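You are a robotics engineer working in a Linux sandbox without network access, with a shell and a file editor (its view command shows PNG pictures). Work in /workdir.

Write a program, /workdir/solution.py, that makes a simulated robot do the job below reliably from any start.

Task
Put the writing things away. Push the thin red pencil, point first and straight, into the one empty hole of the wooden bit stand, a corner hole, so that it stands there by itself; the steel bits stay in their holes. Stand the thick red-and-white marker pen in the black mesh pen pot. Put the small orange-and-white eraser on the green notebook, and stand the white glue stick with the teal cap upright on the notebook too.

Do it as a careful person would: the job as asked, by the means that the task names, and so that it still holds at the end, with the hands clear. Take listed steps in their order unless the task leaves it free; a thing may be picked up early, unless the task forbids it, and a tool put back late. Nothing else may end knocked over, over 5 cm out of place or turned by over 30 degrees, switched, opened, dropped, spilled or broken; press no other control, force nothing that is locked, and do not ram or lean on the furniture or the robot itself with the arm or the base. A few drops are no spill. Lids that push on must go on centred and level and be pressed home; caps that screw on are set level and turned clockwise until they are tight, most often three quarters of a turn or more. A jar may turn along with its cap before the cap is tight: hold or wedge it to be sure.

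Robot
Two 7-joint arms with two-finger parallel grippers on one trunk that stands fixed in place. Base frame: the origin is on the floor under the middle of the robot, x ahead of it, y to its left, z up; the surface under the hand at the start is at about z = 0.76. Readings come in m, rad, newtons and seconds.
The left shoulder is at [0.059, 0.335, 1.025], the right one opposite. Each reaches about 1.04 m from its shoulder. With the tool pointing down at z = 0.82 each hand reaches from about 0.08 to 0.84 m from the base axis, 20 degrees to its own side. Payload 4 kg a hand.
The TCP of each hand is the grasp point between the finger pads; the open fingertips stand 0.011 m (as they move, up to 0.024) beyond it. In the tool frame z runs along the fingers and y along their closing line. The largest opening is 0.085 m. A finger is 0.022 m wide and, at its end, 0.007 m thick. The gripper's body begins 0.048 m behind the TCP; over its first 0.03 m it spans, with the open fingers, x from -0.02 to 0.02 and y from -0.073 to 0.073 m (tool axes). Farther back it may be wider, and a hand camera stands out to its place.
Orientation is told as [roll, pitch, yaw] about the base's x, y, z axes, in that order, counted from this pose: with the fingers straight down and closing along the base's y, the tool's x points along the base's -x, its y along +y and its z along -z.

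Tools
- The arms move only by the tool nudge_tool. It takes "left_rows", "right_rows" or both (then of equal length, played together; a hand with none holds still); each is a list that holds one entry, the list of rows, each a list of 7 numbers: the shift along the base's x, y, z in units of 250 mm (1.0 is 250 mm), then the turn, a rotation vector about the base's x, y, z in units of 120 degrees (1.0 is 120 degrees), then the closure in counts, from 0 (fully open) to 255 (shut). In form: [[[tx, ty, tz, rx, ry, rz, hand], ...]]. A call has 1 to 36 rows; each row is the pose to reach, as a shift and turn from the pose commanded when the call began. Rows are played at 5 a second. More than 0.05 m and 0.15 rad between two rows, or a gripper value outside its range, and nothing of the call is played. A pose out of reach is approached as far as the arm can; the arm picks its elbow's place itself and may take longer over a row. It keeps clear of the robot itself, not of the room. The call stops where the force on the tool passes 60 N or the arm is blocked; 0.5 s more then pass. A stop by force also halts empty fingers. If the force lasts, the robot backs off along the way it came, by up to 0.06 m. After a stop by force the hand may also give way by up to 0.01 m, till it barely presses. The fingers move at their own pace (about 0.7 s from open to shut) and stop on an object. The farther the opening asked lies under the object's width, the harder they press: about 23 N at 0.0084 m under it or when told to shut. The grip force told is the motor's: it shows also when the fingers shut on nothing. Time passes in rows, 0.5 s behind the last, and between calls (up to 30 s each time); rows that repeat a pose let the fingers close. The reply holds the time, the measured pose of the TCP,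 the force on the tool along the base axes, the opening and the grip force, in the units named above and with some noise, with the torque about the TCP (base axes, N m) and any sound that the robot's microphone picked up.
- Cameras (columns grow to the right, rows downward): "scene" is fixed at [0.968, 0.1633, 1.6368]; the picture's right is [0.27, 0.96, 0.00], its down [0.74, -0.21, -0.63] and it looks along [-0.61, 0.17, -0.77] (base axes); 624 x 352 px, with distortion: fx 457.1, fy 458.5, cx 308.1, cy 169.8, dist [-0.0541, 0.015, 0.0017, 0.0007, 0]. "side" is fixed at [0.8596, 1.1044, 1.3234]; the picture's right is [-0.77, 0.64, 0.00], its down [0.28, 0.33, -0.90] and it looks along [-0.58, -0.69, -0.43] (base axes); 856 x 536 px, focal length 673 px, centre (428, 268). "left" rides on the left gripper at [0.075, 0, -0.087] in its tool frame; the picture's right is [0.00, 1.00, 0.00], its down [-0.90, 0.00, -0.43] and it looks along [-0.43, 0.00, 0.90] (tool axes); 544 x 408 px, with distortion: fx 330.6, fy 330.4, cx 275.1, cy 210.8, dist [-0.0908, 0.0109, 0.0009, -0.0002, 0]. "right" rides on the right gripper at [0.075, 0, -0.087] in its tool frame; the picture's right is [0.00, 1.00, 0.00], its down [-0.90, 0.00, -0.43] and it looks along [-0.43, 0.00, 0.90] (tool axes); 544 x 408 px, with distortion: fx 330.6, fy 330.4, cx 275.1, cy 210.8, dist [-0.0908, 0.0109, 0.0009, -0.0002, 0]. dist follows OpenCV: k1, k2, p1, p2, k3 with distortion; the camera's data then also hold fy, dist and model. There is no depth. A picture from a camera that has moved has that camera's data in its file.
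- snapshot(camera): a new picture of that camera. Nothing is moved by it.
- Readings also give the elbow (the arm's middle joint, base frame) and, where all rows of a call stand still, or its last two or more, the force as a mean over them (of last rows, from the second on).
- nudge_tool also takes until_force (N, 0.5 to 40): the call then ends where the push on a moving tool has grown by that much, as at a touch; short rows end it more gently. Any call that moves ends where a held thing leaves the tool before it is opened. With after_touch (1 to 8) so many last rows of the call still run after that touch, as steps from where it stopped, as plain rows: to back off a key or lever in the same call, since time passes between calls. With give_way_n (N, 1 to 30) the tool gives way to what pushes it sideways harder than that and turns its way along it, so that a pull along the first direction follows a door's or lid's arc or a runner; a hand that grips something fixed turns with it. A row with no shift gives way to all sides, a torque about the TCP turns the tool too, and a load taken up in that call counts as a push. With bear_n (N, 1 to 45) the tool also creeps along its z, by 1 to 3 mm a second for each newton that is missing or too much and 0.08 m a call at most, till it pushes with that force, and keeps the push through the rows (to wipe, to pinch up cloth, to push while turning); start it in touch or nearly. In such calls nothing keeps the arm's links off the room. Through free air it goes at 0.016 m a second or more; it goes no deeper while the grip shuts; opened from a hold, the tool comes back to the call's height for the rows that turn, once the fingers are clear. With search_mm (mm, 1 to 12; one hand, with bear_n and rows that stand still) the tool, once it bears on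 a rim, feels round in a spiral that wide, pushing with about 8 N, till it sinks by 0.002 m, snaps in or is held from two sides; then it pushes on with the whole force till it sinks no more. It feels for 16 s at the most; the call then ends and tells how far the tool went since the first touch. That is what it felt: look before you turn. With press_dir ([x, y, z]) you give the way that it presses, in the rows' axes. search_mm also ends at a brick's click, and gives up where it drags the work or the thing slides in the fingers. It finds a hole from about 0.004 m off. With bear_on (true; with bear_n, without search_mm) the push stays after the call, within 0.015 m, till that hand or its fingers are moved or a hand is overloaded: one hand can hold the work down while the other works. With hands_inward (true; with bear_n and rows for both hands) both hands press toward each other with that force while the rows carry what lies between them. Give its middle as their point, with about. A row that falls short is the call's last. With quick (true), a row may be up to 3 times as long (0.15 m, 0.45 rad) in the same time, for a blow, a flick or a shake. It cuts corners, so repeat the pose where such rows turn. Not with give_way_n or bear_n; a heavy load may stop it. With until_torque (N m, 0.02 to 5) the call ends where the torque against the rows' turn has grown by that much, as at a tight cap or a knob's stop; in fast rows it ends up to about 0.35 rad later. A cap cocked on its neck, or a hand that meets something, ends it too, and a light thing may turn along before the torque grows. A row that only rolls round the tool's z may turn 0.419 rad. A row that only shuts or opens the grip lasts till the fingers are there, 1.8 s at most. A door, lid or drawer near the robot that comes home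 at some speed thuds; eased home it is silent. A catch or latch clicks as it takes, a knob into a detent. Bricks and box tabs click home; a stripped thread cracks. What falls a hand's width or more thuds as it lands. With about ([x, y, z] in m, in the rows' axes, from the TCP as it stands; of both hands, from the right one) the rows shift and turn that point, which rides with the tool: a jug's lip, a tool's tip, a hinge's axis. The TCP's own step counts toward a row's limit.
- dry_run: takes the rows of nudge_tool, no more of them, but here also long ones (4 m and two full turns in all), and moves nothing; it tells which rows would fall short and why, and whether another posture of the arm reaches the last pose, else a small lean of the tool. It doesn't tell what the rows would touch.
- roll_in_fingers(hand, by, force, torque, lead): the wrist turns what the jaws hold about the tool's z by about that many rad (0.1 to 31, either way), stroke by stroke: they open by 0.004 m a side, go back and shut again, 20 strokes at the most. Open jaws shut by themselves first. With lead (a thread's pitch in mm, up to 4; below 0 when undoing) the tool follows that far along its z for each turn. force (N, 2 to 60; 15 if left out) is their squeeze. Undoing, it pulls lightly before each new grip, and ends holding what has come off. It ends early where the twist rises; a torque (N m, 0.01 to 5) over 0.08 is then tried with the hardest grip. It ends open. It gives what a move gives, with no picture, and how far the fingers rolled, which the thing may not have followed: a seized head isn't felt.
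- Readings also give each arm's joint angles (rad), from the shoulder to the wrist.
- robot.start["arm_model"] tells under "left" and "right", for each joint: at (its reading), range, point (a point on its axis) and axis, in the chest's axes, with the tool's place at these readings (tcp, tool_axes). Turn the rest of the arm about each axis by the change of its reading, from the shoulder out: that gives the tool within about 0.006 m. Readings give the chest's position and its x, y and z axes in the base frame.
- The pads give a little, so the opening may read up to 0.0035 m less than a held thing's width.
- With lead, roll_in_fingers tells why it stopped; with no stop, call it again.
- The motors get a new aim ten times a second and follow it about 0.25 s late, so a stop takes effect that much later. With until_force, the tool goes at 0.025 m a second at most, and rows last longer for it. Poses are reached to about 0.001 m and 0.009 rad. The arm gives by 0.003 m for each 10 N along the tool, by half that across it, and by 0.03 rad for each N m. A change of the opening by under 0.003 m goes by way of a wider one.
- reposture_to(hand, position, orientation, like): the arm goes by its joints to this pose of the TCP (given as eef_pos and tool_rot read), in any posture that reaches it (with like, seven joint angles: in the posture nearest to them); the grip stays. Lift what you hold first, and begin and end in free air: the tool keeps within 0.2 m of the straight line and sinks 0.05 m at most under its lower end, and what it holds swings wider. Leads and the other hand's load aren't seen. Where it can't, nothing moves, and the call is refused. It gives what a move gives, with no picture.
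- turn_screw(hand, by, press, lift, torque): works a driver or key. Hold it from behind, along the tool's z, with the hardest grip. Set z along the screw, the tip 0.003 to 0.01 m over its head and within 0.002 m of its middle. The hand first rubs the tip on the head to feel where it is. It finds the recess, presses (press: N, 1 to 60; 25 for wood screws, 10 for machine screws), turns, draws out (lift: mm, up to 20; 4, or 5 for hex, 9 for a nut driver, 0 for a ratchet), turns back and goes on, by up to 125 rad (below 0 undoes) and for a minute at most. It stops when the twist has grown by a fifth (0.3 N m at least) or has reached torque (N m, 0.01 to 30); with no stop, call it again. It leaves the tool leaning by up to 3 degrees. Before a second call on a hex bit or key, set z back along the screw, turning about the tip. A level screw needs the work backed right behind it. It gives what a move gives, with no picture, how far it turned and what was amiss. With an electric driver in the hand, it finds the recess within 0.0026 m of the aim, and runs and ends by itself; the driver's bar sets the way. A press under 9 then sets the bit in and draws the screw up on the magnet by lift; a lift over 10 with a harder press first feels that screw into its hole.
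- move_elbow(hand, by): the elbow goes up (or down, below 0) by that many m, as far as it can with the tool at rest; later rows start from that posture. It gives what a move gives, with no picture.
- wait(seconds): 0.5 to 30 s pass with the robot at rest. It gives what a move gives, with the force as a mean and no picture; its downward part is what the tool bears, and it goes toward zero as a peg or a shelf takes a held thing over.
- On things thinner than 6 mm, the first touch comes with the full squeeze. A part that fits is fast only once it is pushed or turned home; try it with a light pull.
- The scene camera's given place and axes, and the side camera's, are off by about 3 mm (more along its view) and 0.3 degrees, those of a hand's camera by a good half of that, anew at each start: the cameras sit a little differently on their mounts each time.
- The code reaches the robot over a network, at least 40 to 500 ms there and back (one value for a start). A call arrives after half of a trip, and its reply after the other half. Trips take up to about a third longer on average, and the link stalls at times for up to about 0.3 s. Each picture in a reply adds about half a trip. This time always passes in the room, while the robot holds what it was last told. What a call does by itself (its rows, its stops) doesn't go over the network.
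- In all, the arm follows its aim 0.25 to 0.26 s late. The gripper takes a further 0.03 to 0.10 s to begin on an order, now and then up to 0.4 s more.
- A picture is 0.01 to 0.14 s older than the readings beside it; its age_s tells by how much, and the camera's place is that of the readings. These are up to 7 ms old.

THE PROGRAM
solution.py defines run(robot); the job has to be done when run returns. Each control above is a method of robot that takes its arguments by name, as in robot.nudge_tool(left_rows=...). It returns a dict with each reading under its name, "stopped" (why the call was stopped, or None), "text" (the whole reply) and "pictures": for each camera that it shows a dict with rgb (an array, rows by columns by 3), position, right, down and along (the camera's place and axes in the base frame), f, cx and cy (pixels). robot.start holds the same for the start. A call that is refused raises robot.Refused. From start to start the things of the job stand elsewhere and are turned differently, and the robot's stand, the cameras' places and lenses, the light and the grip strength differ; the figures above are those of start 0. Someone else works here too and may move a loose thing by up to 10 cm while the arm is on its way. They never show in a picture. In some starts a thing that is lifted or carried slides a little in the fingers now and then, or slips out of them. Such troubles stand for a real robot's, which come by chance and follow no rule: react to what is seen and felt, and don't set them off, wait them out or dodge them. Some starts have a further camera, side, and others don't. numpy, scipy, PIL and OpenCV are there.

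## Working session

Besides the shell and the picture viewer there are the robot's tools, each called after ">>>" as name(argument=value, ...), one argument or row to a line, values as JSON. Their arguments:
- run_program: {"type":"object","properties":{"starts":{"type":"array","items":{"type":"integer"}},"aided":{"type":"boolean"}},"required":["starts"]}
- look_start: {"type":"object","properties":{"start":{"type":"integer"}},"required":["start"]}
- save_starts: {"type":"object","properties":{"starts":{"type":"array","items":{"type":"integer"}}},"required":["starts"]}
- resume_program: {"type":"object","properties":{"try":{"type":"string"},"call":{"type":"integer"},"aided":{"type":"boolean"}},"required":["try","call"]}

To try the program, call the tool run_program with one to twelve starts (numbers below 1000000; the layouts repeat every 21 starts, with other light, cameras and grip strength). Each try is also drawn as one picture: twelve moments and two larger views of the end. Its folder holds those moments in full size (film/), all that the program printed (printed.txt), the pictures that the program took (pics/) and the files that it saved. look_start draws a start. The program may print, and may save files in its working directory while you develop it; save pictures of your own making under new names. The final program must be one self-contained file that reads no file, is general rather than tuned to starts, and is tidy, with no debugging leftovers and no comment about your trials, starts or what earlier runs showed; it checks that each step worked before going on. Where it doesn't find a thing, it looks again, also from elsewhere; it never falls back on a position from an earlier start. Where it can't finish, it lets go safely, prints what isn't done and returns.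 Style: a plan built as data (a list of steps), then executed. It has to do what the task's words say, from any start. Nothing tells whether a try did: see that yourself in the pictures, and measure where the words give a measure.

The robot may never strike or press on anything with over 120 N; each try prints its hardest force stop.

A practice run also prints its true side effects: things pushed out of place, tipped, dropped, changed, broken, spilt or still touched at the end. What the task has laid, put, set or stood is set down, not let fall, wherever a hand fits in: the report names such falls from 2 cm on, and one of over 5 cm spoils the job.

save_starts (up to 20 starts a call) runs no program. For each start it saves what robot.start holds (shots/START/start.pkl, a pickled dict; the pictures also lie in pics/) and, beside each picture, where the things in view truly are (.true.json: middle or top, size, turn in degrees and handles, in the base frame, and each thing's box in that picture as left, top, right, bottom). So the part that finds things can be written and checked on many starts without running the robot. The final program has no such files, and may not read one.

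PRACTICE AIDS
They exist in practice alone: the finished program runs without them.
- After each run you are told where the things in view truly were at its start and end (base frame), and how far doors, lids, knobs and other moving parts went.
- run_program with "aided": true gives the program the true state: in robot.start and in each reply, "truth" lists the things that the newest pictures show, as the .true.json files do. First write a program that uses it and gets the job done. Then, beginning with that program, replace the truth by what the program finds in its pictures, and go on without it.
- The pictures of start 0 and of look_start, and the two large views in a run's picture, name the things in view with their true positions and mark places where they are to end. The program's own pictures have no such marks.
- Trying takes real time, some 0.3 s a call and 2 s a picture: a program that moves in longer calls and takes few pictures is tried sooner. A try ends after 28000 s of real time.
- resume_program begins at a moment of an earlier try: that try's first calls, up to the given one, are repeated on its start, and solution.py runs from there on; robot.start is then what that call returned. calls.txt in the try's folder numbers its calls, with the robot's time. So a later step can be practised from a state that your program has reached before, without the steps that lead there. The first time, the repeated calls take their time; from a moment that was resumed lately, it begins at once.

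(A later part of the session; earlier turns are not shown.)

```bash
cd /workdir && ls src dev && wc -l src/*.py && cmp solution.py dev/good_043.py && echo same
```

```text
dev:
70_put_X.py
build.sh
colstat.py
creep.py
crop.py
ed.py
evalh.py
evalp.py
evalv.py
evalw.py
evalx.py
exp.py
expA.py
expB.py
expC.py
expbase.py
explib.py
explib2.py
falsestat.pkl
falsestat.py
feas.py
gauge.py
good_043.py
hook.py
hook_pencil.py
io_.py
kin0.py
last.sh
lg.sh
lv.py
mc.py
mkexp.sh
mkexp2.sh
mont.py
offline.py
potstat.pkl
potstat.py
potvar.pkl
potvar.py
printstat.py
probe_base.py
prop.py
ptruth.py
reglue.py
rel.py
renb.py
slide.py
slips.py
src_v1
sum.py
summ.py
t1.py

src:
00_head.py
10_things.py
20_vision.py
25_pot.py
26_stand.py
28_hand.py
30_model.py
40_arm.py
50_desk.py
60_take.py
70_put.py
80_plan.py
   66 src/00_head.py
  153 src/10_things.py
  165 src/20_vision.py
   38 src/25_pot.py
  126 src/26_stand.py
  106 src/28_hand.py
  136 src/30_model.py
  175 src/40_arm.py
  225 src/50_desk.py
  245 src/60_take.py
  270 src/70_put.py
  124 src/80_plan.py
 1829 total
same
```

```bash
cd /workdir && cat src/00_head.py src/10_things.py src/20_vision.py
```

```text
"""Put the writing things away: pencil into the bit stand, marker into the pen pot,
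eraser and glue stick onto the notebook.

Things are found by fitting small colour models to the pictures. Every move is chosen
with a model of the arm and of what stands on the table. The job itself is the list PLAN.
"""
import itertools
from collections import deque
from contextlib import suppress
from dataclasses import dataclass, replace

import cv2
import numpy as np
from scipy.spatial.transform import Rotation
from scipy.stats import theilslopes

TABLE = 0.76
UP = np.array([0.0, 0.0, 1.0])
HANDS = ("left", "right")


class Setback(Exception):
    """A try at a step went wrong in a way that another try may mend."""


class Slipped(Setback):
    """The held thing has left the fingers."""


class Stalled(Setback):
    """An arm didn't get where it was to go."""


class Awkward(Setback):
    """A thing lies so that no grip serves to put it away."""


class Missing(Setback):
    """A search all over the table hasn't found a thing."""


def unit(v):
    return v / np.maximum(np.linalg.norm(v, axis=-1, keepdims=True), 1e-9)


def level(yaw):
    """Level unit vector(s) with this heading."""
    yaw = np.asarray(yaw, float)
    return np.stack([np.cos(yaw), np.sin(yaw), np.zeros_like(yaw)], -1)


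def wrap(angle):
    return (angle + np.pi) % (2 * np.pi) - np.pi


def ramp(x, zero, one):
    return np.clip((x - zero) / (one - zero), 0.0, 1.0)


def apart(a, b):
    """Distance between two points as seen from above."""
    return float(np.hypot(a[0] - b[0], a[1] - b[1]))


def grid(*axes):
    return np.array(list(itertools.product(*axes)), float)


# ---------------------------------------------------------------- the things

@dataclass(frozen=True)
class Kind:
    """Size and looks of a thing. Its own x runs along its length; z points up or,
    on a round thing, toward the camera. A patch is (colour, wanted, weight, points)."""
    size: tuple
    round: bool = False
    key: str = ""           # the colour by which it is first noticed ...
    key_x: float = 0.0      # ... and where along its length that colour lies
    patches: tuple = ()
    sway: float = 0.0       # how far its top may lean out when it stands
    stances: tuple = ((0, 0.0),)    # its x level (0), up (1) or down (-1), and how much that is expected


def barrel(start, end, radius, count):
    """Points on the near side of a round thing."""
    return np.array([[x, radius * np.sin(a), radius * np.cos(a)]
                     for x in np.linspace(start, end, count) for a in (-0.75, 0.0, 0.75)])


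def flanks(start, end, offset, count):
    return grid(np.linspace(start, end, count), (-offset, offset), (0.0,))


def outline(start, end, half_width, heights, count=5):
    """Points round a rectangle."""
    sides = grid(np.linspace(start, end, count), (-half_width, half_width), heights)
    return np.vstack([sides, grid((start, end), (-half_width / 3, half_width / 3), heights)])


HOLES = grid((-0.048, -0.024, 0.0, 0.024, 0.048), (-0.013, 0.013), (0.0095,))
CORNER_HOLES = HOLES[np.abs(HOLES[:, 0]) > 0.04]
HOLE_DEPTH = 0.009
BIT_HEIGHT = 0.016          # above the stand
PAINT_END = 0.0714          # from the pencil's middle toward its point
PAINT_LENGTH = 0.136
POT_FLOOR = 0.005

KINDS = {
    "pencil": Kind((0.172, 0.0076, 0.0076), True, "red", 0.0, (
        ("red", True, 3.0, barrel(-0.055, 0.066, 0.003, 9)),
        ("red", True, 1.0, np.vstack([barrel(-0.061, -0.058, 0.003, 2), barrel(0.0695, 0.0725, 0.003, 2)])),
        ("red", False, 1.0, np.vstack([barrel(-0.068, -0.065, 0.003, 2), barrel(0.0765, 0.0795, 0.002, 2)])),
        ("red", False, 1.5, flanks(-0.055, 0.066, 0.008, 7)),
        ("white", True, 0.4, barrel(-0.074, -0.066, 0.002, 3)),
        ("pink", True, 0.3, barrel(-0.083, -0.080, 0.002, 2)),
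        ("tan", True, 0.4, barrel(0.077, 0.083, 0.001, 3))), 0.008),
    "marker": Kind((0.135, 0.018, 0.018), True, "red", 0.043, (
        ("red", True, 3.0, barrel(0.021, 0.064, 0.0085, 6)),
        ("white", True, 2.0, barrel(-0.056, 0.014, 0.008, 6)),
        ("red", True, 0.5, barrel(-0.065, -0.063, 0.005, 2)),
        ("red", False, 1.0, np.vstack([flanks(0.022, 0.064, 0.015, 4), flanks(0.076, 0.082, 0.003, 2)])),
        ("white", False, 0.3, flanks(-0.05, 0.01, 0.014, 4))), 0.045, ((0, 0.0), (1, -0.1), (-1, -0.1))),
    "glue": Kind((0.097, 0.025, 0.025), True, "teal", 0.036, (
        ("teal", True, 3.0, np.vstack([barrel(0.016, 0.045, 0.0115, 4), flanks(0.018, 0.045, 0.010, 3),
                                       grid((0.047,), (0.0,), (-0.009, 0.0))])),
        ("teal", False, 1.5, np.vstack([flanks(0.018, 0.045, 0.018, 4), grid((0.055,), (-0.006, 0.006), (-0.016,))])),
        ("white", True, 0.8, np.vstack([barrel(-0.024, 0.008, 0.011, 4), barrel(-0.045, -0.040, 0.011, 2)])),
        ("white", False, 0.2, flanks(-0.044, 0.0, 0.018, 4))), 0.0, ((0, 0.0), (1, 0.1))),
    "eraser": Kind((0.062, 0.022, 0.012), False, "orange", -0.012, (
        ("orange", True, 3.0, outline(-0.029, 0.006, 0.009, (-0.004, 0.006), 4)),
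        ("white", True, 2.0, outline(0.013, 0.028, 0.008, (0.006,), 3)),
        ("orange", False, 1.5, outline(-0.043, 0.024, 0.022, (0.0,), 5)),
        ("white", False, 0.4, outline(0.012, 0.042, 0.021, (0.0,), 3)[[0, 1, 2, 3, 4, 5, 8, 9]]))),
    "notebook": Kind((0.21, 0.15, 0.013), False, "green", 0.0, (
        ("green", True, 2.0, outline(-0.100, 0.100, 0.068, (0.0065,), 7)),
        ("green", True, 1.0, grid(np.linspace(-0.08, 0.08, 5), (-0.045, 0.0, 0.045), (0.0065,))),
        ("green", False, 1.0, outline(-0.117, 0.117, 0.087, (0.0,), 7)))),
    "stand": Kind((0.128, 0.056, 0.019), False, "wood", 0.0, (
        ("wood", True, 2.0, outline(-0.061, 0.061, 0.0255, (0.0095,), 9)),
        ("wood", True, 1.0, grid((-0.058, -0.036, -0.012, 0.012, 0.036, 0.058), (-0.013, 0.0, 0.013), (0.0095,))),
        ("wood", False, 2.0, outline(-0.080, 0.080, 0.044, (0.0,), 7)),
        ("wood", False, 0.3, HOLES))),
    "pot": Kind((0.098, 0.08, 0.08), True),
}
PENCIL_IN_HOLE = replace(KINDS["pencil"], patches=(
    ("red", True, 3.0, barrel(-0.058, 0.045, 0.0016, 9)),
    ("red", True, 0.7, barrel(-0.059, -0.054, 0.0016, 2)),
    ("red", False, 1.0, barrel(-0.069, -0.065, 0.002, 2)),
    ("red", False, 1.5, flanks(-0.055, 0.066, 0.007, 7)),
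    ("pink", True, 0.5, barrel(-0.083, -0.079, 0.0016, 2))))
MARKER_IN_POT = replace(KINDS["marker"], patches=(     # its barrel is in shadow or behind the mesh
    ("red", True, 3.0, barrel(0.023, 0.063, 0.0085, 6)),
    ("white", True, 0.6, barrel(-0.056, 0.014, 0.008, 6)),
    ("red", True, 0.3, barrel(-0.066, -0.063, 0.005, 2)),
    ("red", False, 1.5, barrel(-0.05, 0.012, 0.004, 6)),
    ("red", False, 1.0, np.vstack([flanks(0.022, 0.064, 0.015, 4), flanks(0.078, 0.084, 0.003, 2)]))))


@dataclass
class Thing:
    """Where a thing is: its middle and the direction of its length."""
    name: str
    centre: np.ndarray
    axis: np.ndarray
    score: float = 1.0

    @property
    def kind(self):
        return KINDS[self.name]

    @property
    def yaw(self):
        return float(np.arctan2(self.axis[1], self.axis[0]))

    @property
    def upright(self):
        return abs(self.axis[2]) > 0.7

    @property
    def slope(self):
        """The sine of its lean, if it is upright."""
        return float(np.hypot(*self.axis[:2]))

    @property
    def height(self):
        return self.kind.size[0 if self.upright else 2]

    @property
    def top(self):
        return self.centre[2] + self.height / 2

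    @property
    def foot(self):
        return self.centre[2] - self.height / 2

    @property
    def frame(self):
        """Axes of a thing that lies flat, as columns."""
        return np.column_stack([self.axis, np.cross(UP, self.axis), UP])

    def point(self, local):
        return self.centre + np.asarray(local) @ self.frame.T

    def inset(self, points):
        """How far points lie inside the outline of a thing that lies flat."""
        local = (np.asarray(points) - self.centre) @ self.frame
        return (np.array(self.kind.size[:2]) / 2 - np.abs(local[..., :2])).min(-1)


def in_hole(thing):
    return thing.name == "pencil" and thing.upright


def outline_of(thing):
    """Points spread over a thing, to tell how much of it a picture shows."""
    length, width, _ = thing.kind.size
    spine = thing.centre + np.linspace(-0.5, 0.5, 7)[:, None] * length * thing.axis
    sides = np.array([[1, 0, 0], [0, 1, 0]]) if thing.upright else thing.frame.T[1:2]
    return np.vstack([spine + way * width / 2 * side for side in sides for way in (-1, 1)])


# ---------------------------------------------------------------- seeing

FOUND = 0.62    # a fit this good counts as a sighting
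UNSEEN = 0.55   # what a hidden point adds to a fit


def colour_maps(rgb):
    """For each colour name, how much each pixel looks like it (0 to 1)."""
    hue, sat, value = cv2.split(cv2.cvtColor(rgb.astype(np.float32) / 255, cv2.COLOR_RGB2HSV))
    hue = (hue + 60) % 360 - 60
    coloured = ramp(sat * value, 0.05, 0.11)

    def hues(low, high, soft):
        return ramp(hue, low - soft, low + soft) * ramp(hue, high + soft, high - soft) * coloured

    lit = ramp(value, 0.22, 0.36)
    maps = {
        "red": hues(-16, 14, 3) * ramp(sat, 0.38, 0.58),
        "pink": hues(-16, 17, 4) * ramp(sat, 0.18, 0.32) * lit,
        "orange": hues(11.5, 38, 2) * ramp(sat - 0.14 * ramp(hue, 17, 29), 0.26, 0.42) * ramp(value, 0.26, 0.46),
        "tan": hues(20, 46, 4) * ramp(sat, 0.22, 0.40) * lit,
        "wood": hues(22, 42, 4) * ramp(sat, 0.22, 0.34) * ramp(sat, 0.82, 0.70) * ramp(value, 0.28, 0.44),
        "green": hues(85, 145, 8) * ramp(sat, 0.18, 0.30),
        "teal": hues(155, 195, 6) * ramp(sat, 0.25, 0.42),
        "white": ramp(sat, 0.38, 0.24) * ramp(value, 0.15, 0.85),
    }
    return {name: image.astype(np.float32) for name, image in maps.items()}


def sample(image, pixels):
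    """The image's values at pixel positions of any shape."""
    flat = np.clip(pixels, -9, 9999).reshape(-1, 2).astype(np.float32)
    padded = np.resize(flat, (len(flat) // 1024 + 1, 1024, 2))
    values = cv2.remap(image, padded, None, cv2.INTER_LINEAR, borderMode=cv2.BORDER_CONSTANT)
    return values.reshape(-1)[:len(flat)].reshape(pixels.shape[:-1])


class View:
    """A picture with its camera. `covered` lists corner sets of what blocks the view."""

    def __init__(self, picture, covered=()):
        self.rgb = np.asarray(picture["rgb"], np.uint8)
        self.eye = np.array(picture["position"], float)
        self.axes = np.array([picture[key] for key in ("right", "down", "along")], float)
        self.focal = np.array([picture["f"], picture.get("fy", picture["f"])], float)
        self.middle = np.array([picture["cx"], picture["cy"]], float)
        self.dist = np.array(picture.get("dist", np.zeros(5)), float)
        self.colour = colour_maps(self.rgb)
        self.shade = np.log(self.rgb.astype(np.float32).mean(2) + 12)
        self.open = np.ones(self.rgb.shape[:2], np.float32)
        for corners in covered:
            hull = cv2.convexHull(np.round(self.project(corners, limit=9.0)).astype(np.int32))
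            cv2.fillConvexPoly(self.open, hull, 0.0)

    def project(self, points, limit=1.3):
        local = (np.asarray(points) - self.eye) @ self.axes.T
        depth = np.maximum(local[..., 2], 1e-3)
        x, y = np.clip(local[..., 0] / depth, -limit, limit), np.clip(local[..., 1] / depth, -limit, limit)
        k1, k2, p1, p2 = self.dist[:4]
        r2 = np.minimum(x * x + y * y, 2.0)
        scale = 1 + r2 * (k1 + k2 * r2)
        u = x * scale + 2 * p1 * x * y + p2 * (r2 + 2 * x * x)
        v = y * scale + 2 * p2 * x * y + p1 * (r2 + 2 * y * y)
        return np.stack([u, v], -1) * self.focal + self.middle

    def rays(self, pixels):
        matrix = np.array([[self.focal[0], 0, self.middle[0]], [0, self.focal[1], self.middle[1]], [0, 0, 1]])
        flat = cv2.undistortPoints(np.array(pixels, float).reshape(-1, 1, 2), matrix, self.dist)[:, 0]
        return unit(np.column_stack([flat, np.ones(len(flat))]) @ self.axes)

    def on_plane(self, pixels, z):
        rays = self.rays(pixels)
        return self.eye + rays * ((z - self.eye[2]) / np.minimum(rays[:, 2:], -1e-3))

    def shows(self, points):
        """The share of these points that is in the picture and not covered."""
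        return float(sample(self.open, self.project(points)).mean())

    def match(self, kind, centres, axes, tops=UP):
        """How well the picture agrees (0 to 1) with a thing of this kind at each of many poses."""
        end_on = 0.0
        if kind.round:
            tops = self.eye - centres
            tops = tops - axes * (tops * axes).sum(-1, keepdims=True)
            end_on = ramp(np.linalg.norm(tops, axis=-1), 0.06, 0.025)
        tops = unit(np.broadcast_to(tops, centres.shape))
        frames = np.stack([axes, np.cross(tops, axes), tops], 1)
        total = 0.0
        for colour, wanted, weight, points in kind.patches:
            pixels = self.project(centres[:, None] + points @ frames)
            value, seen = sample(self.colour[colour], pixels), sample(self.open, pixels)
            agreement = (seen * (value if wanted else 1 - value) + (1 - seen) * UNSEEN).mean(1)
            if colour != kind.key:
                agreement += end_on * (UNSEEN - agreement)
            total = total + weight * np.log(0.1 + 0.9 * agreement)
        return np.exp(total / sum(patch[2] for patch in kind.patches))


def climb(score, start, steps, shrinks=5):
    """Pattern search for the best parameters; `score` rates many sets at once."""
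    best, moves = np.array(start, float), grid(*[(0, -1, 1)] * len(steps)) * steps
    for _ in range(40):
        scores = score(best + moves)
        index = int(np.argmax(scores))
        best = best + moves[index]
        if index == 0:
            moves, shrinks = moves / 2, shrinks - 1
            if shrinks == 0:
                break
    return best, float(scores[index])


def in_workspace(points):
    return (points[..., 0] > 0.15) & (points[..., 0] < 1.2) & (np.abs(points[..., 1]) < 1.2)


def find(view, name, support=TABLE, upright=0, near=None, within=0.15, avoid=()):
    """The best fit of a thing that rests at the height `support`, or None. It lies flat, or
    stands with its x pointing up (`upright` 1) or down (-1)."""
    kind = KINDS[name]
    z = support + kind.size[0 if upright else 2] / 2
    mask = (view.colour[kind.key] * view.open > 0.5).astype(np.uint8)
    _, labels, stats, _ = cv2.connectedComponentsWithStats(mask)
    if len(rows) < 4:
        return None
    seeds = view.on_plane(np.column_stack([columns, rows]), z + upright * kind.key_x)
    pixel_area = (np.linalg.norm(seeds - view.eye, axis=1) / view.focal[0]) ** 2
    keep = in_workspace(seeds) & (stats[labels[rows, columns], cv2.CC_STAT_AREA] * pixel_area < 0.06)
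    if near is not None:
        keep &= np.linalg.norm(seeds[:, :2] - near[:2], axis=1) < within + abs(kind.key_x)
    for place in avoid:
        keep &= np.linalg.norm(seeds[:, :2] - place[:2], axis=1) > kind.size[0] / 2
    if not keep.any():
        return None
    cell = max(0.005, kind.size[1] / 5)
    seeds = seeds[keep]
    seeds = seeds[np.unique(np.round(seeds[:, :2] / cell), axis=0, return_index=True)[1], :2]
    seeds = seeds[::len(seeds) // 700 + 1]
    if near is not None and not kind.round:     # its middle may be hidden
        seeds = np.vstack([seeds, near[:2] + disc(3.7 * cell, cell / 2)])
    yaws = [0.0] if upright else np.linspace(-np.pi, np.pi, 60 if name == "pencil" else 24, endpoint=False)

    def poses(params):
        axes = np.tile(upright * UP, (len(params), 1)) if upright else level(params[:, 2])
        return np.column_stack([params[:, :2], np.full(len(params), z)]), axes

    def score(params):
        return view.match(kind, *poses(params))

    guesses = np.column_stack([np.repeat(seeds, len(yaws), 0), np.tile(yaws, len(seeds))])
    if not upright:
        guesses[:, :2] -= kind.key_x * level(guesses[:, 2])[:, :2]
    scores = score(guesses)
    fits = []
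    for _ in range(4):
        guess = guesses[np.argmax(scores)]
        fits.append(climb(score, guess, [0.004, 0.004, 0.06]))
        alike = np.linalg.norm(guesses[:, :2] - guess[:2], axis=1) < 0.03
        scores[alike & (np.abs(wrap(guesses[:, 2] - guess[2])) < 0.8)] = 0.0
    params, quality = max(fits, key=lambda fit: fit[1])
    centres, axes = poses(params[None])
    return Thing(name, centres[0], axes[0], quality)
```

```bash
cd /workdir && cat src/50_desk.py src/60_take.py
```

```text
# ---------------------------------------------------------------- knowing where things are

SURE = {"pot": 0.45, **{name: 0.76 for name in KINDS if name != "pot"}}    # scores that settle a close look
CHANGE_OF_HAND = 8.0
LOOKING_TILTS = np.array([-0.2, 0.0, 0.2, 0.45, 0.7, 0.9])
VANTAGES = ((0.45, 0.3), (0.45, 0.75), (0.8, 0.45), (0.8, 0.0), (0.45, -0.1), (0.5, -0.5))


class Desk:
    """The robot's two arms and all that it knows about the things on the table."""

    def __init__(self, robot):
        self.robot = robot
        self.arms = {hand: Arm(robot, hand) for hand in HANDS}
        self.arm = None         # the one at work
        self.things = {}
        self.sure = set()       # seen well by a hand's camera
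        self.put_away = set()
        self.first_seen = {}
        self.last_seen = {}
        self.mistaken = {name: [] for name in KINDS}
        self.earlier_views = {name: deque(maxlen=3) for name in KINDS}
        self.hole = None        # the empty one, in the stand's own frame
        self.failed = []        # (hand, pose) that could not be reached or did not work
        self.bad_grips = []     # those that have not caught their thing
        self.taken_with = {}    # the grip in which each thing was last picked up from where it lay
        self.pencil_floor = None    # where the pencil's point was left in the hole
        self.watch = None       # follows the pencil while it is held
        pictures = robot.start["pictures"]
        self.fixed_cameras = [camera for camera in pictures if camera not in HANDS]
        for hand, arm in self.arms.items():
            self.notice(arm.view(pictures[hand]), KINDS)
        self.survey([self.arms[camera].view(picture) if camera in HANDS else View(picture)
                     for camera, picture in pictures.items()], [name for name in KINDS if name not in self.sure])

    def posts(self, *without):
        """All that is to be kept clear of, the robot's own columns included."""
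        columns = [[*arm.shoulder[:2], 0.06, arm.shoulder[2] + 0.06] for arm in self.arms.values()]
        return np.array([[0.0, 0.0, 0.05, 2.0], *columns,
                         *(post for name, thing in self.things.items() if name not in without
                           for post in posts_of(thing))])

    def sight(self, view, name, near=None):
        """The best fit of a thing that is still about, standing or lying. From one side the two may
        look alike; earlier pictures tell them apart."""
        avoid = self.mistaken[name] if near is None else ()
        if name == "pot":
            return find_pot([view], near, avoid=avoid)
        fits = [(self.find_resting(view, name, upright, near, avoid), bias) for upright, bias in KINDS[name].stances]
        if name == "pencil" and self.pencil_floor is not None:
            fits.append((find_in_hole([view], self.pencil_floor), 0.0))
        fits = [(fit, fit.score + bias + self.backing(fit)) for fit, bias in fits if fit]
        self.earlier_views[name].append(view)
        return max(fits, key=lambda rated: rated[1])[0] if fits else None

    def find_resting(self, view, name, upright, near, avoid):
        """The best fit of a thing on the table or on the notebook."""
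        fit = find(view, name, TABLE, upright, near, avoid=avoid)
        notebook, pot = self.things.get("notebook"), self.things.get("pot")
        if fit and upright and pot and apart(fit.centre, pot.centre) < pot.kind.size[1] / 2:
            return None
        if fit and notebook and name not in ("notebook", "stand") and notebook.inset(fit.centre) > -0.02:
            raised = find(view, name, notebook.top, upright, fit.centre, 0.06)
            if raised and notebook.inset(raised.centre) > 0:
                return raised
        return fit

    def backing(self, fit):
        return sum(max(view.match(fit.kind, fit.centre[None], fit.axis[None])[0] - FOUND, 0.0)
                   for view in self.earlier_views[fit.name])

    def believe(self, thing):
        old = self.things.get(thing.name)
        if thing.name in ("stand", "notebook") and old and thing.axis @ old.axis < 0:
            thing = replace(thing, axis=-thing.axis)
        self.things[thing.name] = thing
        self.first_seen.setdefault(thing.name, thing)
        self.last_seen[thing.name] = thing.centre

    def forget(self, name):
        self.things.pop(name, None)
        self.sure.discard(name)
        self.put_away.discard(name)
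        if name == "stand":
            self.hole = None

    def notice(self, view, names):
        """Takes in those of these things that a hand's camera shows whole and beyond doubt."""
        for name in names:
            known = self.things.get(name)
            settled = name == "stand" and self.hole is not None
            if settled or known and (in_hole(known) or view.shows(outline_of(known)) < 0.9):
                continue
            fit = self.sight(view, name, known and known.centre)
            if fit and fit.score > SURE[name] + (0.0 if known else 0.08) and view.shows(outline_of(fit)) > 0.9:
                self.believe(fit)
                self.sure.add(name)

    def survey(self, views, names):
        """Takes for each thing the place that most of these pictures agree on."""
        for name in names:
            if name == "pot":
                pot = find_pot(views, avoid=self.mistaken[name])
                fits = [pot] if pot.score > 0.25 * len(views) ** 0.7 else []
            else:
                fits = [fit for fit in (self.sight(view, name) for view in views) if fit and fit.score > FOUND + 0.05]
            if fits:
                self.believe(max(fits, key=lambda fit: fit.score + sum(
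                    other.score - FOUND for other in fits if apart(fit.centre, other.centre) < 0.04)))

    def fixed_views(self):
        return [View(self.robot.snapshot(camera=camera)["pictures"][camera]) for camera in self.fixed_cameras]

    def search(self, name):
        """Yields sets of pictures that may show a thing: first with no move, then from where it last
        was, then from all over the table."""
        if self.arm:
            yield [self.arm.view()]
        yield self.fixed_views()
        if name in self.last_seen:
            self.look_at(self.last_seen[name], 0.42)
            yield [self.arm.view()]
        for place in VANTAGES:
            self.look_at(np.array([*place, TABLE]), 0.42)
            yield [self.arm.view()]

    def locate(self, name, sure=False):
        """A thing's place. If it isn't known, it is looked for."""
        pictures = self.search(name)
        while True:
            if name in self.things and sure and name not in self.sure:
                self.look_at(self.things[name].centre, 0.3)
                if not self.look_again(name):
                    self.mistaken[name].append(self.last_seen[name])
            if name in self.things:
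                return self.things[name]
            views = next(pictures, None)
            if views is None:
                self.mistaken[name].clear()
                raise Missing(f"the {name} is nowhere to be seen")
            self.survey(views, [name])

    def look_again(self, name, others=True):
        """Looks for a thing near its known place with the working hand; forgets it if it isn't there."""
        view, known = self.arm.view(), self.things[name]
        fit = self.sight(view, name, known.centre)
        hidden = 1 - view.shows(outline_of(fit)) if fit else 1.0
        needed = SURE[name] * (1 - (1.0 if name == "pot" else 0.25) * hidden) if hidden < 0.6 else np.inf
        if fit and hidden < 0.8 and apart(fit.centre, known.centre) < 0.012:
            needed = min(needed, (0.25 if name in self.sure else 0.33) if name == "pot" else FOUND + 0.03)
        if not fit or fit.score < needed:
            self.failed.append((self.arm.hand, self.arm.pose))
            self.forget(name)
            return None
        self.believe(fit)
        self.sure.add(name)
        if others:
            self.notice(view, [other for other in self.things if other != name and other not in self.put_away])
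        return view

    def effort(self, hand, poses):
        """The cost of getting a hand to these poses, and of trying again what has failed."""
        arm = self.arms[hand]
        cost = duration(wound(arm.shoulder, poses, arm.pose, arm.roll) - arm.pose)
        if self.arm and hand != self.arm.hand:
            cost = cost + CHANGE_OF_HAND
        for failed_hand, pose in self.failed:
            if failed_hand == hand:
                cost = cost + 15 * ramp(duration(nearest_turn(poses, pose) - pose), 0.9, 0.0)
        return cost

    def use(self, hand):
        """Sets one arm to work, after parking the other."""
        for arm in () if self.arm else self.arms.values():
            if arm.twisted:
                arm.raise_elbow()
        if self.arm is not self.arms[hand]:
            self.park(self.arms[HANDS[1 - HANDS.index(hand)]])
            self.arm = self.arms[hand]
        return self.arm

    def pose_costs(self, arm, poses):
        return pose_cost(arm.shoulder, poses, arm.balls(), self.posts())

    def park(self, arm):
        place = arm.shoulder + [0.17, 0.45 * np.sign(arm.shoulder[1]), 0.03]
        if np.linalg.norm(arm.position - place) > 0.02:
            poses = pose_of(place, YAWS, 0.0)
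            self.go(arm, poses, self.pose_costs(arm, poses))

    def go(self, arm, poses, costs=0.0, then=lambda choice: ()):
        """Takes an arm to the cheapest of these poses that it can reach; `then` gives the poses
        that it must be able to go on to from there."""
        poses = np.atleast_2d(poses)
        unwound = False
        for attempt in range(5):
            choice = np.argmin(costs + self.effort(arm.hand, poses))
            if arm.travel(poses[choice], self.posts(), then(choice)):
                return
            if not unwound and (arm.twisted or attempt == 2):
                arm.unwind()
                unwound = True
            else:
                self.failed.append((arm.hand, poses[choice]))
        raise Stalled(f"the {arm.hand} arm finds no way there")

    def look_at(self, point, distance, tilts=LOOKING_TILTS, yaws=YAWS):
        """Brings a hand's camera to the most convenient of these views of a point, looking past its load."""
        poses, hands = looking_at(point, *grid(yaws, tilts).T, distance), HANDS
        if self.arm and self.arm.load:
            poses, hands = moved(poses, across=0.3 * distance), [self.arm.hand]
        costs = {hand: self.pose_costs(self.arms[hand], poses) + 2 * np.abs(poses[:, 4] - 0.1) for hand in hands}
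        hand = min(hands, key=lambda hand: np.min(costs[hand] + self.effort(hand, poses)))
        self.go(self.use(hand), poses, costs[hand])

    def look_round(self, point):
        """Yields a growing list of close pictures of a point, taken from two sides."""
        views, yaws = [], YAWS
        for _ in range(2):
            self.look_at(point, 0.3, (-0.75, -0.55, 0.9), yaws)
            views.append(self.arm.view())
            yield views
            yaws = self.arm.pose[3] + np.array([-1.5, -1.2, -0.9, 0.9, 1.2, 1.5])


# ---------------------------------------------------------------- picking up

PLAYS = ((0.026, 0.0), (0.014, 4.0))    # how much wider than a thing the fingers open, and the dislike of that
RELEASE = 0.02                          # the same when they let go
THIN = 0.01                             # thinner things are pinched with the fingertips on the table
REAR_IN_SIGHT = 0.041                   # how far behind the pinch the camera sees a held pencil
TOPPLED = 0.14                          # the slope beyond which the pencil no longer counts as straight


@dataclass
class Grip:
    pose: np.ndarray
    load: Load
    dislike: float
    opening: float = MAX_OPENING
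    hand: str = ""

    def is_like(self, other):
        return self.opening == other.opening and duration(nearest_turn(self.pose, other.pose) - other.pose) < 0.07


def grip_on(thing, pose, down, width, dislike):
    axes = axes_of(pose)
    load = Load(thing.name, (thing.centre - pose[:3]) @ axes, thing.axis @ axes, down @ axes, width)
    return Grip(pose, load, dislike)


def low_pinch(point, support, yaw, tilt, width):
    """The pose in which the pads pinch over `point` with their lowest corner just above the support."""
    tip = fingertip(width)
    pose = pose_with([-PAD_HALF_WIDTH * min(tilt / 0.7, 1.0), 0.0, tip], point, yaw, tilt)
    pose[2] = support + 0.001 + tip * np.cos(tilt) + PAD_HALF_WIDTH * np.sin(tilt)
    return pose


def grips_on(thing, step):
    """All the ways to take a thing. A rod that lies is taken with the fingers slanting toward
    the end that is to go down; slanting as much the other way then stands it up."""
    length, width, _ = thing.kind.size
    if in_hole(thing):
        pinch = thing.centre + (length / 2 - step.holds[0][0]) * thing.axis
        poses = [pose_with([-0.003, 0, 0.013], pinch, yaw, slant - np.arctan2(-thing.axis[2], level(yaw) @ thing.axis))
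                 for yaw in thing.yaw + YAWS for slant in (0.61, 0.785, 0.96)]
        return [grip_on(thing, pose, thing.axis, width, 0.0)
                for pose in poses if abs(thing.axis @ axes_of(pose)[:, 1]) < 0.06]
    if thing.upright:
        pinch = thing.centre + (step.holds[0][0] - length / 2) * UP
        return [grip_on(thing, pose_with([0, 0, 0.008], pinch, yaw, tilt), -UP, width, 3 * tilt)
                for yaw, tilt in grid(YAWS, (0.0, 0.35, 0.7, 0.95))]
    if not step.ends:
        return [grip_on(thing, low_pinch(thing.point([shift, 0, 0]), thing.foot, thing.yaw + turn, tilt, span),
                        -UP, span, 3 * tilt + 60 * span + 50 * abs(shift))
                for turn, span in zip(np.pi / 2 * np.arange(4), (width, length) * 2) if span < MAX_OPENING
                for shift in ((0.0, -0.22 * length, 0.22 * length) if thing.kind.round else (0.0,))
                for tilt in (0.0, 0.3, 0.6, 0.85)]
    grips = []
    for end, (reach, tilt, dislike) in itertools.product(step.ends, step.holds):
        down = end * thing.axis
        pinch = thing.centre + (length / 2 - reach) * down
        pose = low_pinch(pinch, thing.foot, np.arctan2(down[1], down[0]), tilt, width)
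        grips.append(grip_on(thing, pose, down, width, dislike))
    return grips


def puts_for(desk, step, hand, load):
    """All the poses in which a hand could put its load away, and their costs."""
    spots = step.spots(desk, step)
    yaws = np.tile(YAWS + desk.things[step.target].yaw, len(spots))
    feet, dislike = np.repeat(spots[:, :3], len(YAWS), 0), np.repeat(spots[:, 3], len(YAWS))
    poses = pose_with(load.foot, feet, yaws, load.tilt)
    shoulder, posts = desk.arms[hand].shoulder, desk.posts(step.thing, step.target)
    balls = np.vstack([hand_balls(min(load.width + RELEASE, MAX_OPENING)), load.balls()])
    stages = poses, moved(poses, up=step.over), moved(poses, *step.hover), moved(poses, back=0.08)
    costs = np.max([pose_cost(shoulder, stage, balls, posts) for stage in stages], axis=0)
    if step.target == "stand":      # best square to the stand, and not reaching over the bits
        costs += 8 * np.sin(2 * (yaws - desk.things["stand"].yaw)) ** 2
        costs += 5 * ramp(level(yaws) @ outward(desk), -0.2, -0.7)
    return poses, costs + dislike


def best_grip(desk, step, thing):
    """The hand and grip that make taking a thing and putting it away easiest, and their cost."""
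    grips = [replace(grip, opening=min(grip.load.width + play, MAX_OPENING), dislike=grip.dislike + dislike)
             for grip in grips_on(thing, step) for play, dislike in PLAYS]
    poses = np.array([grip.pose for grip in grips])
    posts = desk.posts(thing.name, *(["notebook"] if thing.foot > TABLE + 0.005 else []))
    choices = []
    for hand in [desk.taken_with[thing.name].hand] if in_hole(thing) else HANDS:
        arm, puts = desk.arms[hand], {}
        for grip, effort in zip(grips, desk.effort(hand, poses)):
            stages = np.array([grip.pose, moved(grip.pose, up=0.06)])
            cost = grip.dislike + pose_cost(arm.shoulder, stages, hand_balls(grip.opening), posts).max()
            if step.target:
                key = (round(grip.load.tilt, 2), round(grip.load.foot[2], 3), grip.load.width)
                if key not in puts:
                    put_poses, put_costs = puts_for(desk, step, hand, grip.load)
                    best = np.argsort(put_costs)[:80]
                    puts[key] = put_poses[best], put_costs[best]
                put_poses, put_costs = puts[key]
                cost += np.min(put_costs + duration(wound(arm.shoulder, put_poses, grip.pose) - grip.pose))
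            effort += 15 * sum(grip.is_like(bad) for bad in desk.bad_grips)
            choices.append((cost + min(effort, RULED_OUT / 2), replace(grip, hand=hand), cost))
    return min(choices, key=lambda choice: choice[0])[1:]


def gauge_lean(desk):
    """Fits the pencil in the hole to two pictures from different sides. If it is straight, it is put away."""
    *_, views = desk.look_round(desk.pencil_floor + 0.08 * UP)
    fit = find_in_hole(views, desk.pencil_floor)
    if fit.score < FOUND:
        desk.forget("pencil")
        raise Setback("the pencil isn't in the hole")
    desk.believe(fit)
    desk.sure.add("pencil")
    if fit.slope < TOPPLED:
        desk.put_away.add("pencil")
    return fit


def line_up(desk, step):
    """Brings open fingers right before a thing, following it if it is moved, and gives the grip."""
    settled = False
    for _ in range(10):
        thing = desk.locate(step.thing)
        if in_hole(thing) and thing.name not in desk.sure:
            thing = gauge_lean(desk)
        if step.thing in desk.put_away:
            raise Setback(f"the {step.thing} is where it belongs after all")
        grip, cost = best_grip(desk, step, thing)
        if cost > RULED_OUT:
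            if step.thing in desk.sure:
                raise Awkward(f"no grip on the {step.thing} serves")
            desk.locate(step.thing, sure=True)
            continue
        arm = desk.use(grip.hand)
        arm.opening = grip.opening
        ready = moved(grip.pose, back=0.07) if in_hole(thing) else moved(grip.pose, up=thing.top + 0.037 - grip.pose[2])
        if settled and arm.is_at(ready, 0.008, 0.1):
            return grip
        try:
            if settled or in_hole(thing):
                desk.go(arm, ready, then=lambda choice: [grip.pose])
            else:
                views = looking_at(thing.centre, grip.pose[3], LOOKING_TILTS, 0.25 + thing.height / 2)
                desk.go(arm, views, desk.pose_costs(arm, views) + 2 * np.abs(LOOKING_TILTS - grip.pose[4]),
                        then=lambda choice: [ready, grip.pose])
        except Stalled:
            desk.failed.append((arm.hand, grip.pose))
            raise
        if in_hole(thing):
            return grip
        seen = desk.look_again(step.thing, others=not settled)
        settled = bool(seen) and apart(thing.centre, desk.things[step.thing].centre) < (0.015 if settled else 0.05)
    raise Setback(f"the {step.thing} doesn't stay where it was seen")


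class PencilWatch:
    """Follows how the pencil slides and swings between the pads, by comparing the ends of its
    paint with a picture taken while it still lay level on the table."""

    def __init__(self, arm):
        self.arm, self.first, self.swing = arm, arm.load, 0.0
        rear, self.front = self.measure(arm.view())[0]
        self.ends = np.array([rear if abs(self.front - rear - PAINT_LENGTH) < 0.009 else np.nan, self.front])

    def measure(self, view):
        return paint_ends(view, self.arm.in_room(self.first.centre), self.arm.axes @ self.first.axis)

    def update(self, view):
        """A swing changes the paint's seeming length. With the rear end out of sight, a small
        move of the front end is taken for a swing and a large one for a slide."""
        centre, axis = self.first.centre, self.first.axis
        ends, beside = self.measure(view)
        rear, front = ends
        if np.isnan(front):
            return
        across = unit(np.cross(axis, CAMERA - centre))
        toward = np.cross(across, axis)
        pinch = ([-PAD_HALF_WIDTH, 0.0, fingertip(self.first.width)] - centre) @ axis
        levers = (ends - (CAMERA - centre) @ axis) * (ends - pinch) / ((CAMERA - centre) @ toward)
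        swing = np.diff(ends - self.ends)[0] / np.diff(levers)[0]
        if rear > pinch - REAR_IN_SIGHT and abs(swing) < 0.2:
            self.swing = swing
        elif abs(front - self.front) < 0.0045:
            self.swing += (front - self.front) / levers[1]
        self.front = front
        reach = front - levers[1] * self.swing - pinch
        paint_end = centre + (pinch + reach) * axis + reach * self.swing * toward + beside[1] * across
        axis = unit(axis + self.swing * toward + np.diff(beside)[0] / PAINT_LENGTH * across)
        self.arm.load = replace(self.first, centre=paint_end - PAINT_END * axis, axis=axis, down=axis)


def take(desk, step):
    """Picks a thing up and lifts it a little."""
    grip = line_up(desk, step)
    arm, thing = desk.arm, desk.things[step.thing]
    desk.bad_grips.append(grip)
    if in_hole(thing):
        arm.follow(grip.pose)
    elif grip.load.width < THIN:
        arm.lower(moved(grip.pose, up=-0.006), step=0.003)
    else:
        arm.lower(moved(grip.pose, up=0.001), step=0.005)
    if arm.position[2] > grip.pose[2] + (0.002 if grip.load.width < THIN and not in_hole(thing) else 0.004):
        raise Setback(f"the fingers met something on their way down to the {step.thing}")
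    arm.set_fingers(SHUT)
    width = float(arm.read("width"))
    desk.forget(step.thing)
    if not 0.45 * min(thing.kind.size) < width < grip.load.width + 0.005:
        arm.set_fingers(grip.opening)
        raise Setback(f"the fingers missed the {step.thing}")
    desk.bad_grips.pop()
    to_tool = arm.axes.T @ tool_frame(arm.pose[3], grip.pose[4])
    arm.load = Load(thing.name, arm.in_tool(thing.centre) * [1, 0, 1],
                    to_tool @ grip.load.axis, to_tool @ grip.load.down, width)
    if thing.name == "pencil" and arm.load.endwise:
        desk.watch = PencilWatch(arm)
    if in_hole(thing):
        pull_out(desk)
        return take(desk, step)
    desk.taken_with[thing.name] = replace(grip, pose=arm.pose)
    arm.follow(moved(arm.pose, up=0.04))


def fetch(desk, step):
    """Gets a step's thing into a hand, held so that it can be put away."""
    load = desk.arm and desk.arm.load
    if load and load.name == step.thing and load.endwise == bool(step.ends):
        return
    if load:
        put_back(desk)
    prepare(desk, step)
    with suppress(Setback):
        desk.locate("pot", sure=True)
    if step.thing == "eraser" and step.thing in desk.taken_with:
        with suppress(Awkward):
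            turn_face_up(desk, step)
    try:
        take(desk, step)
    except Awkward:
        take(desk, replace(step, target=None, ends=()))
        lay_anew(desk, step)
        take(desk, step)
```

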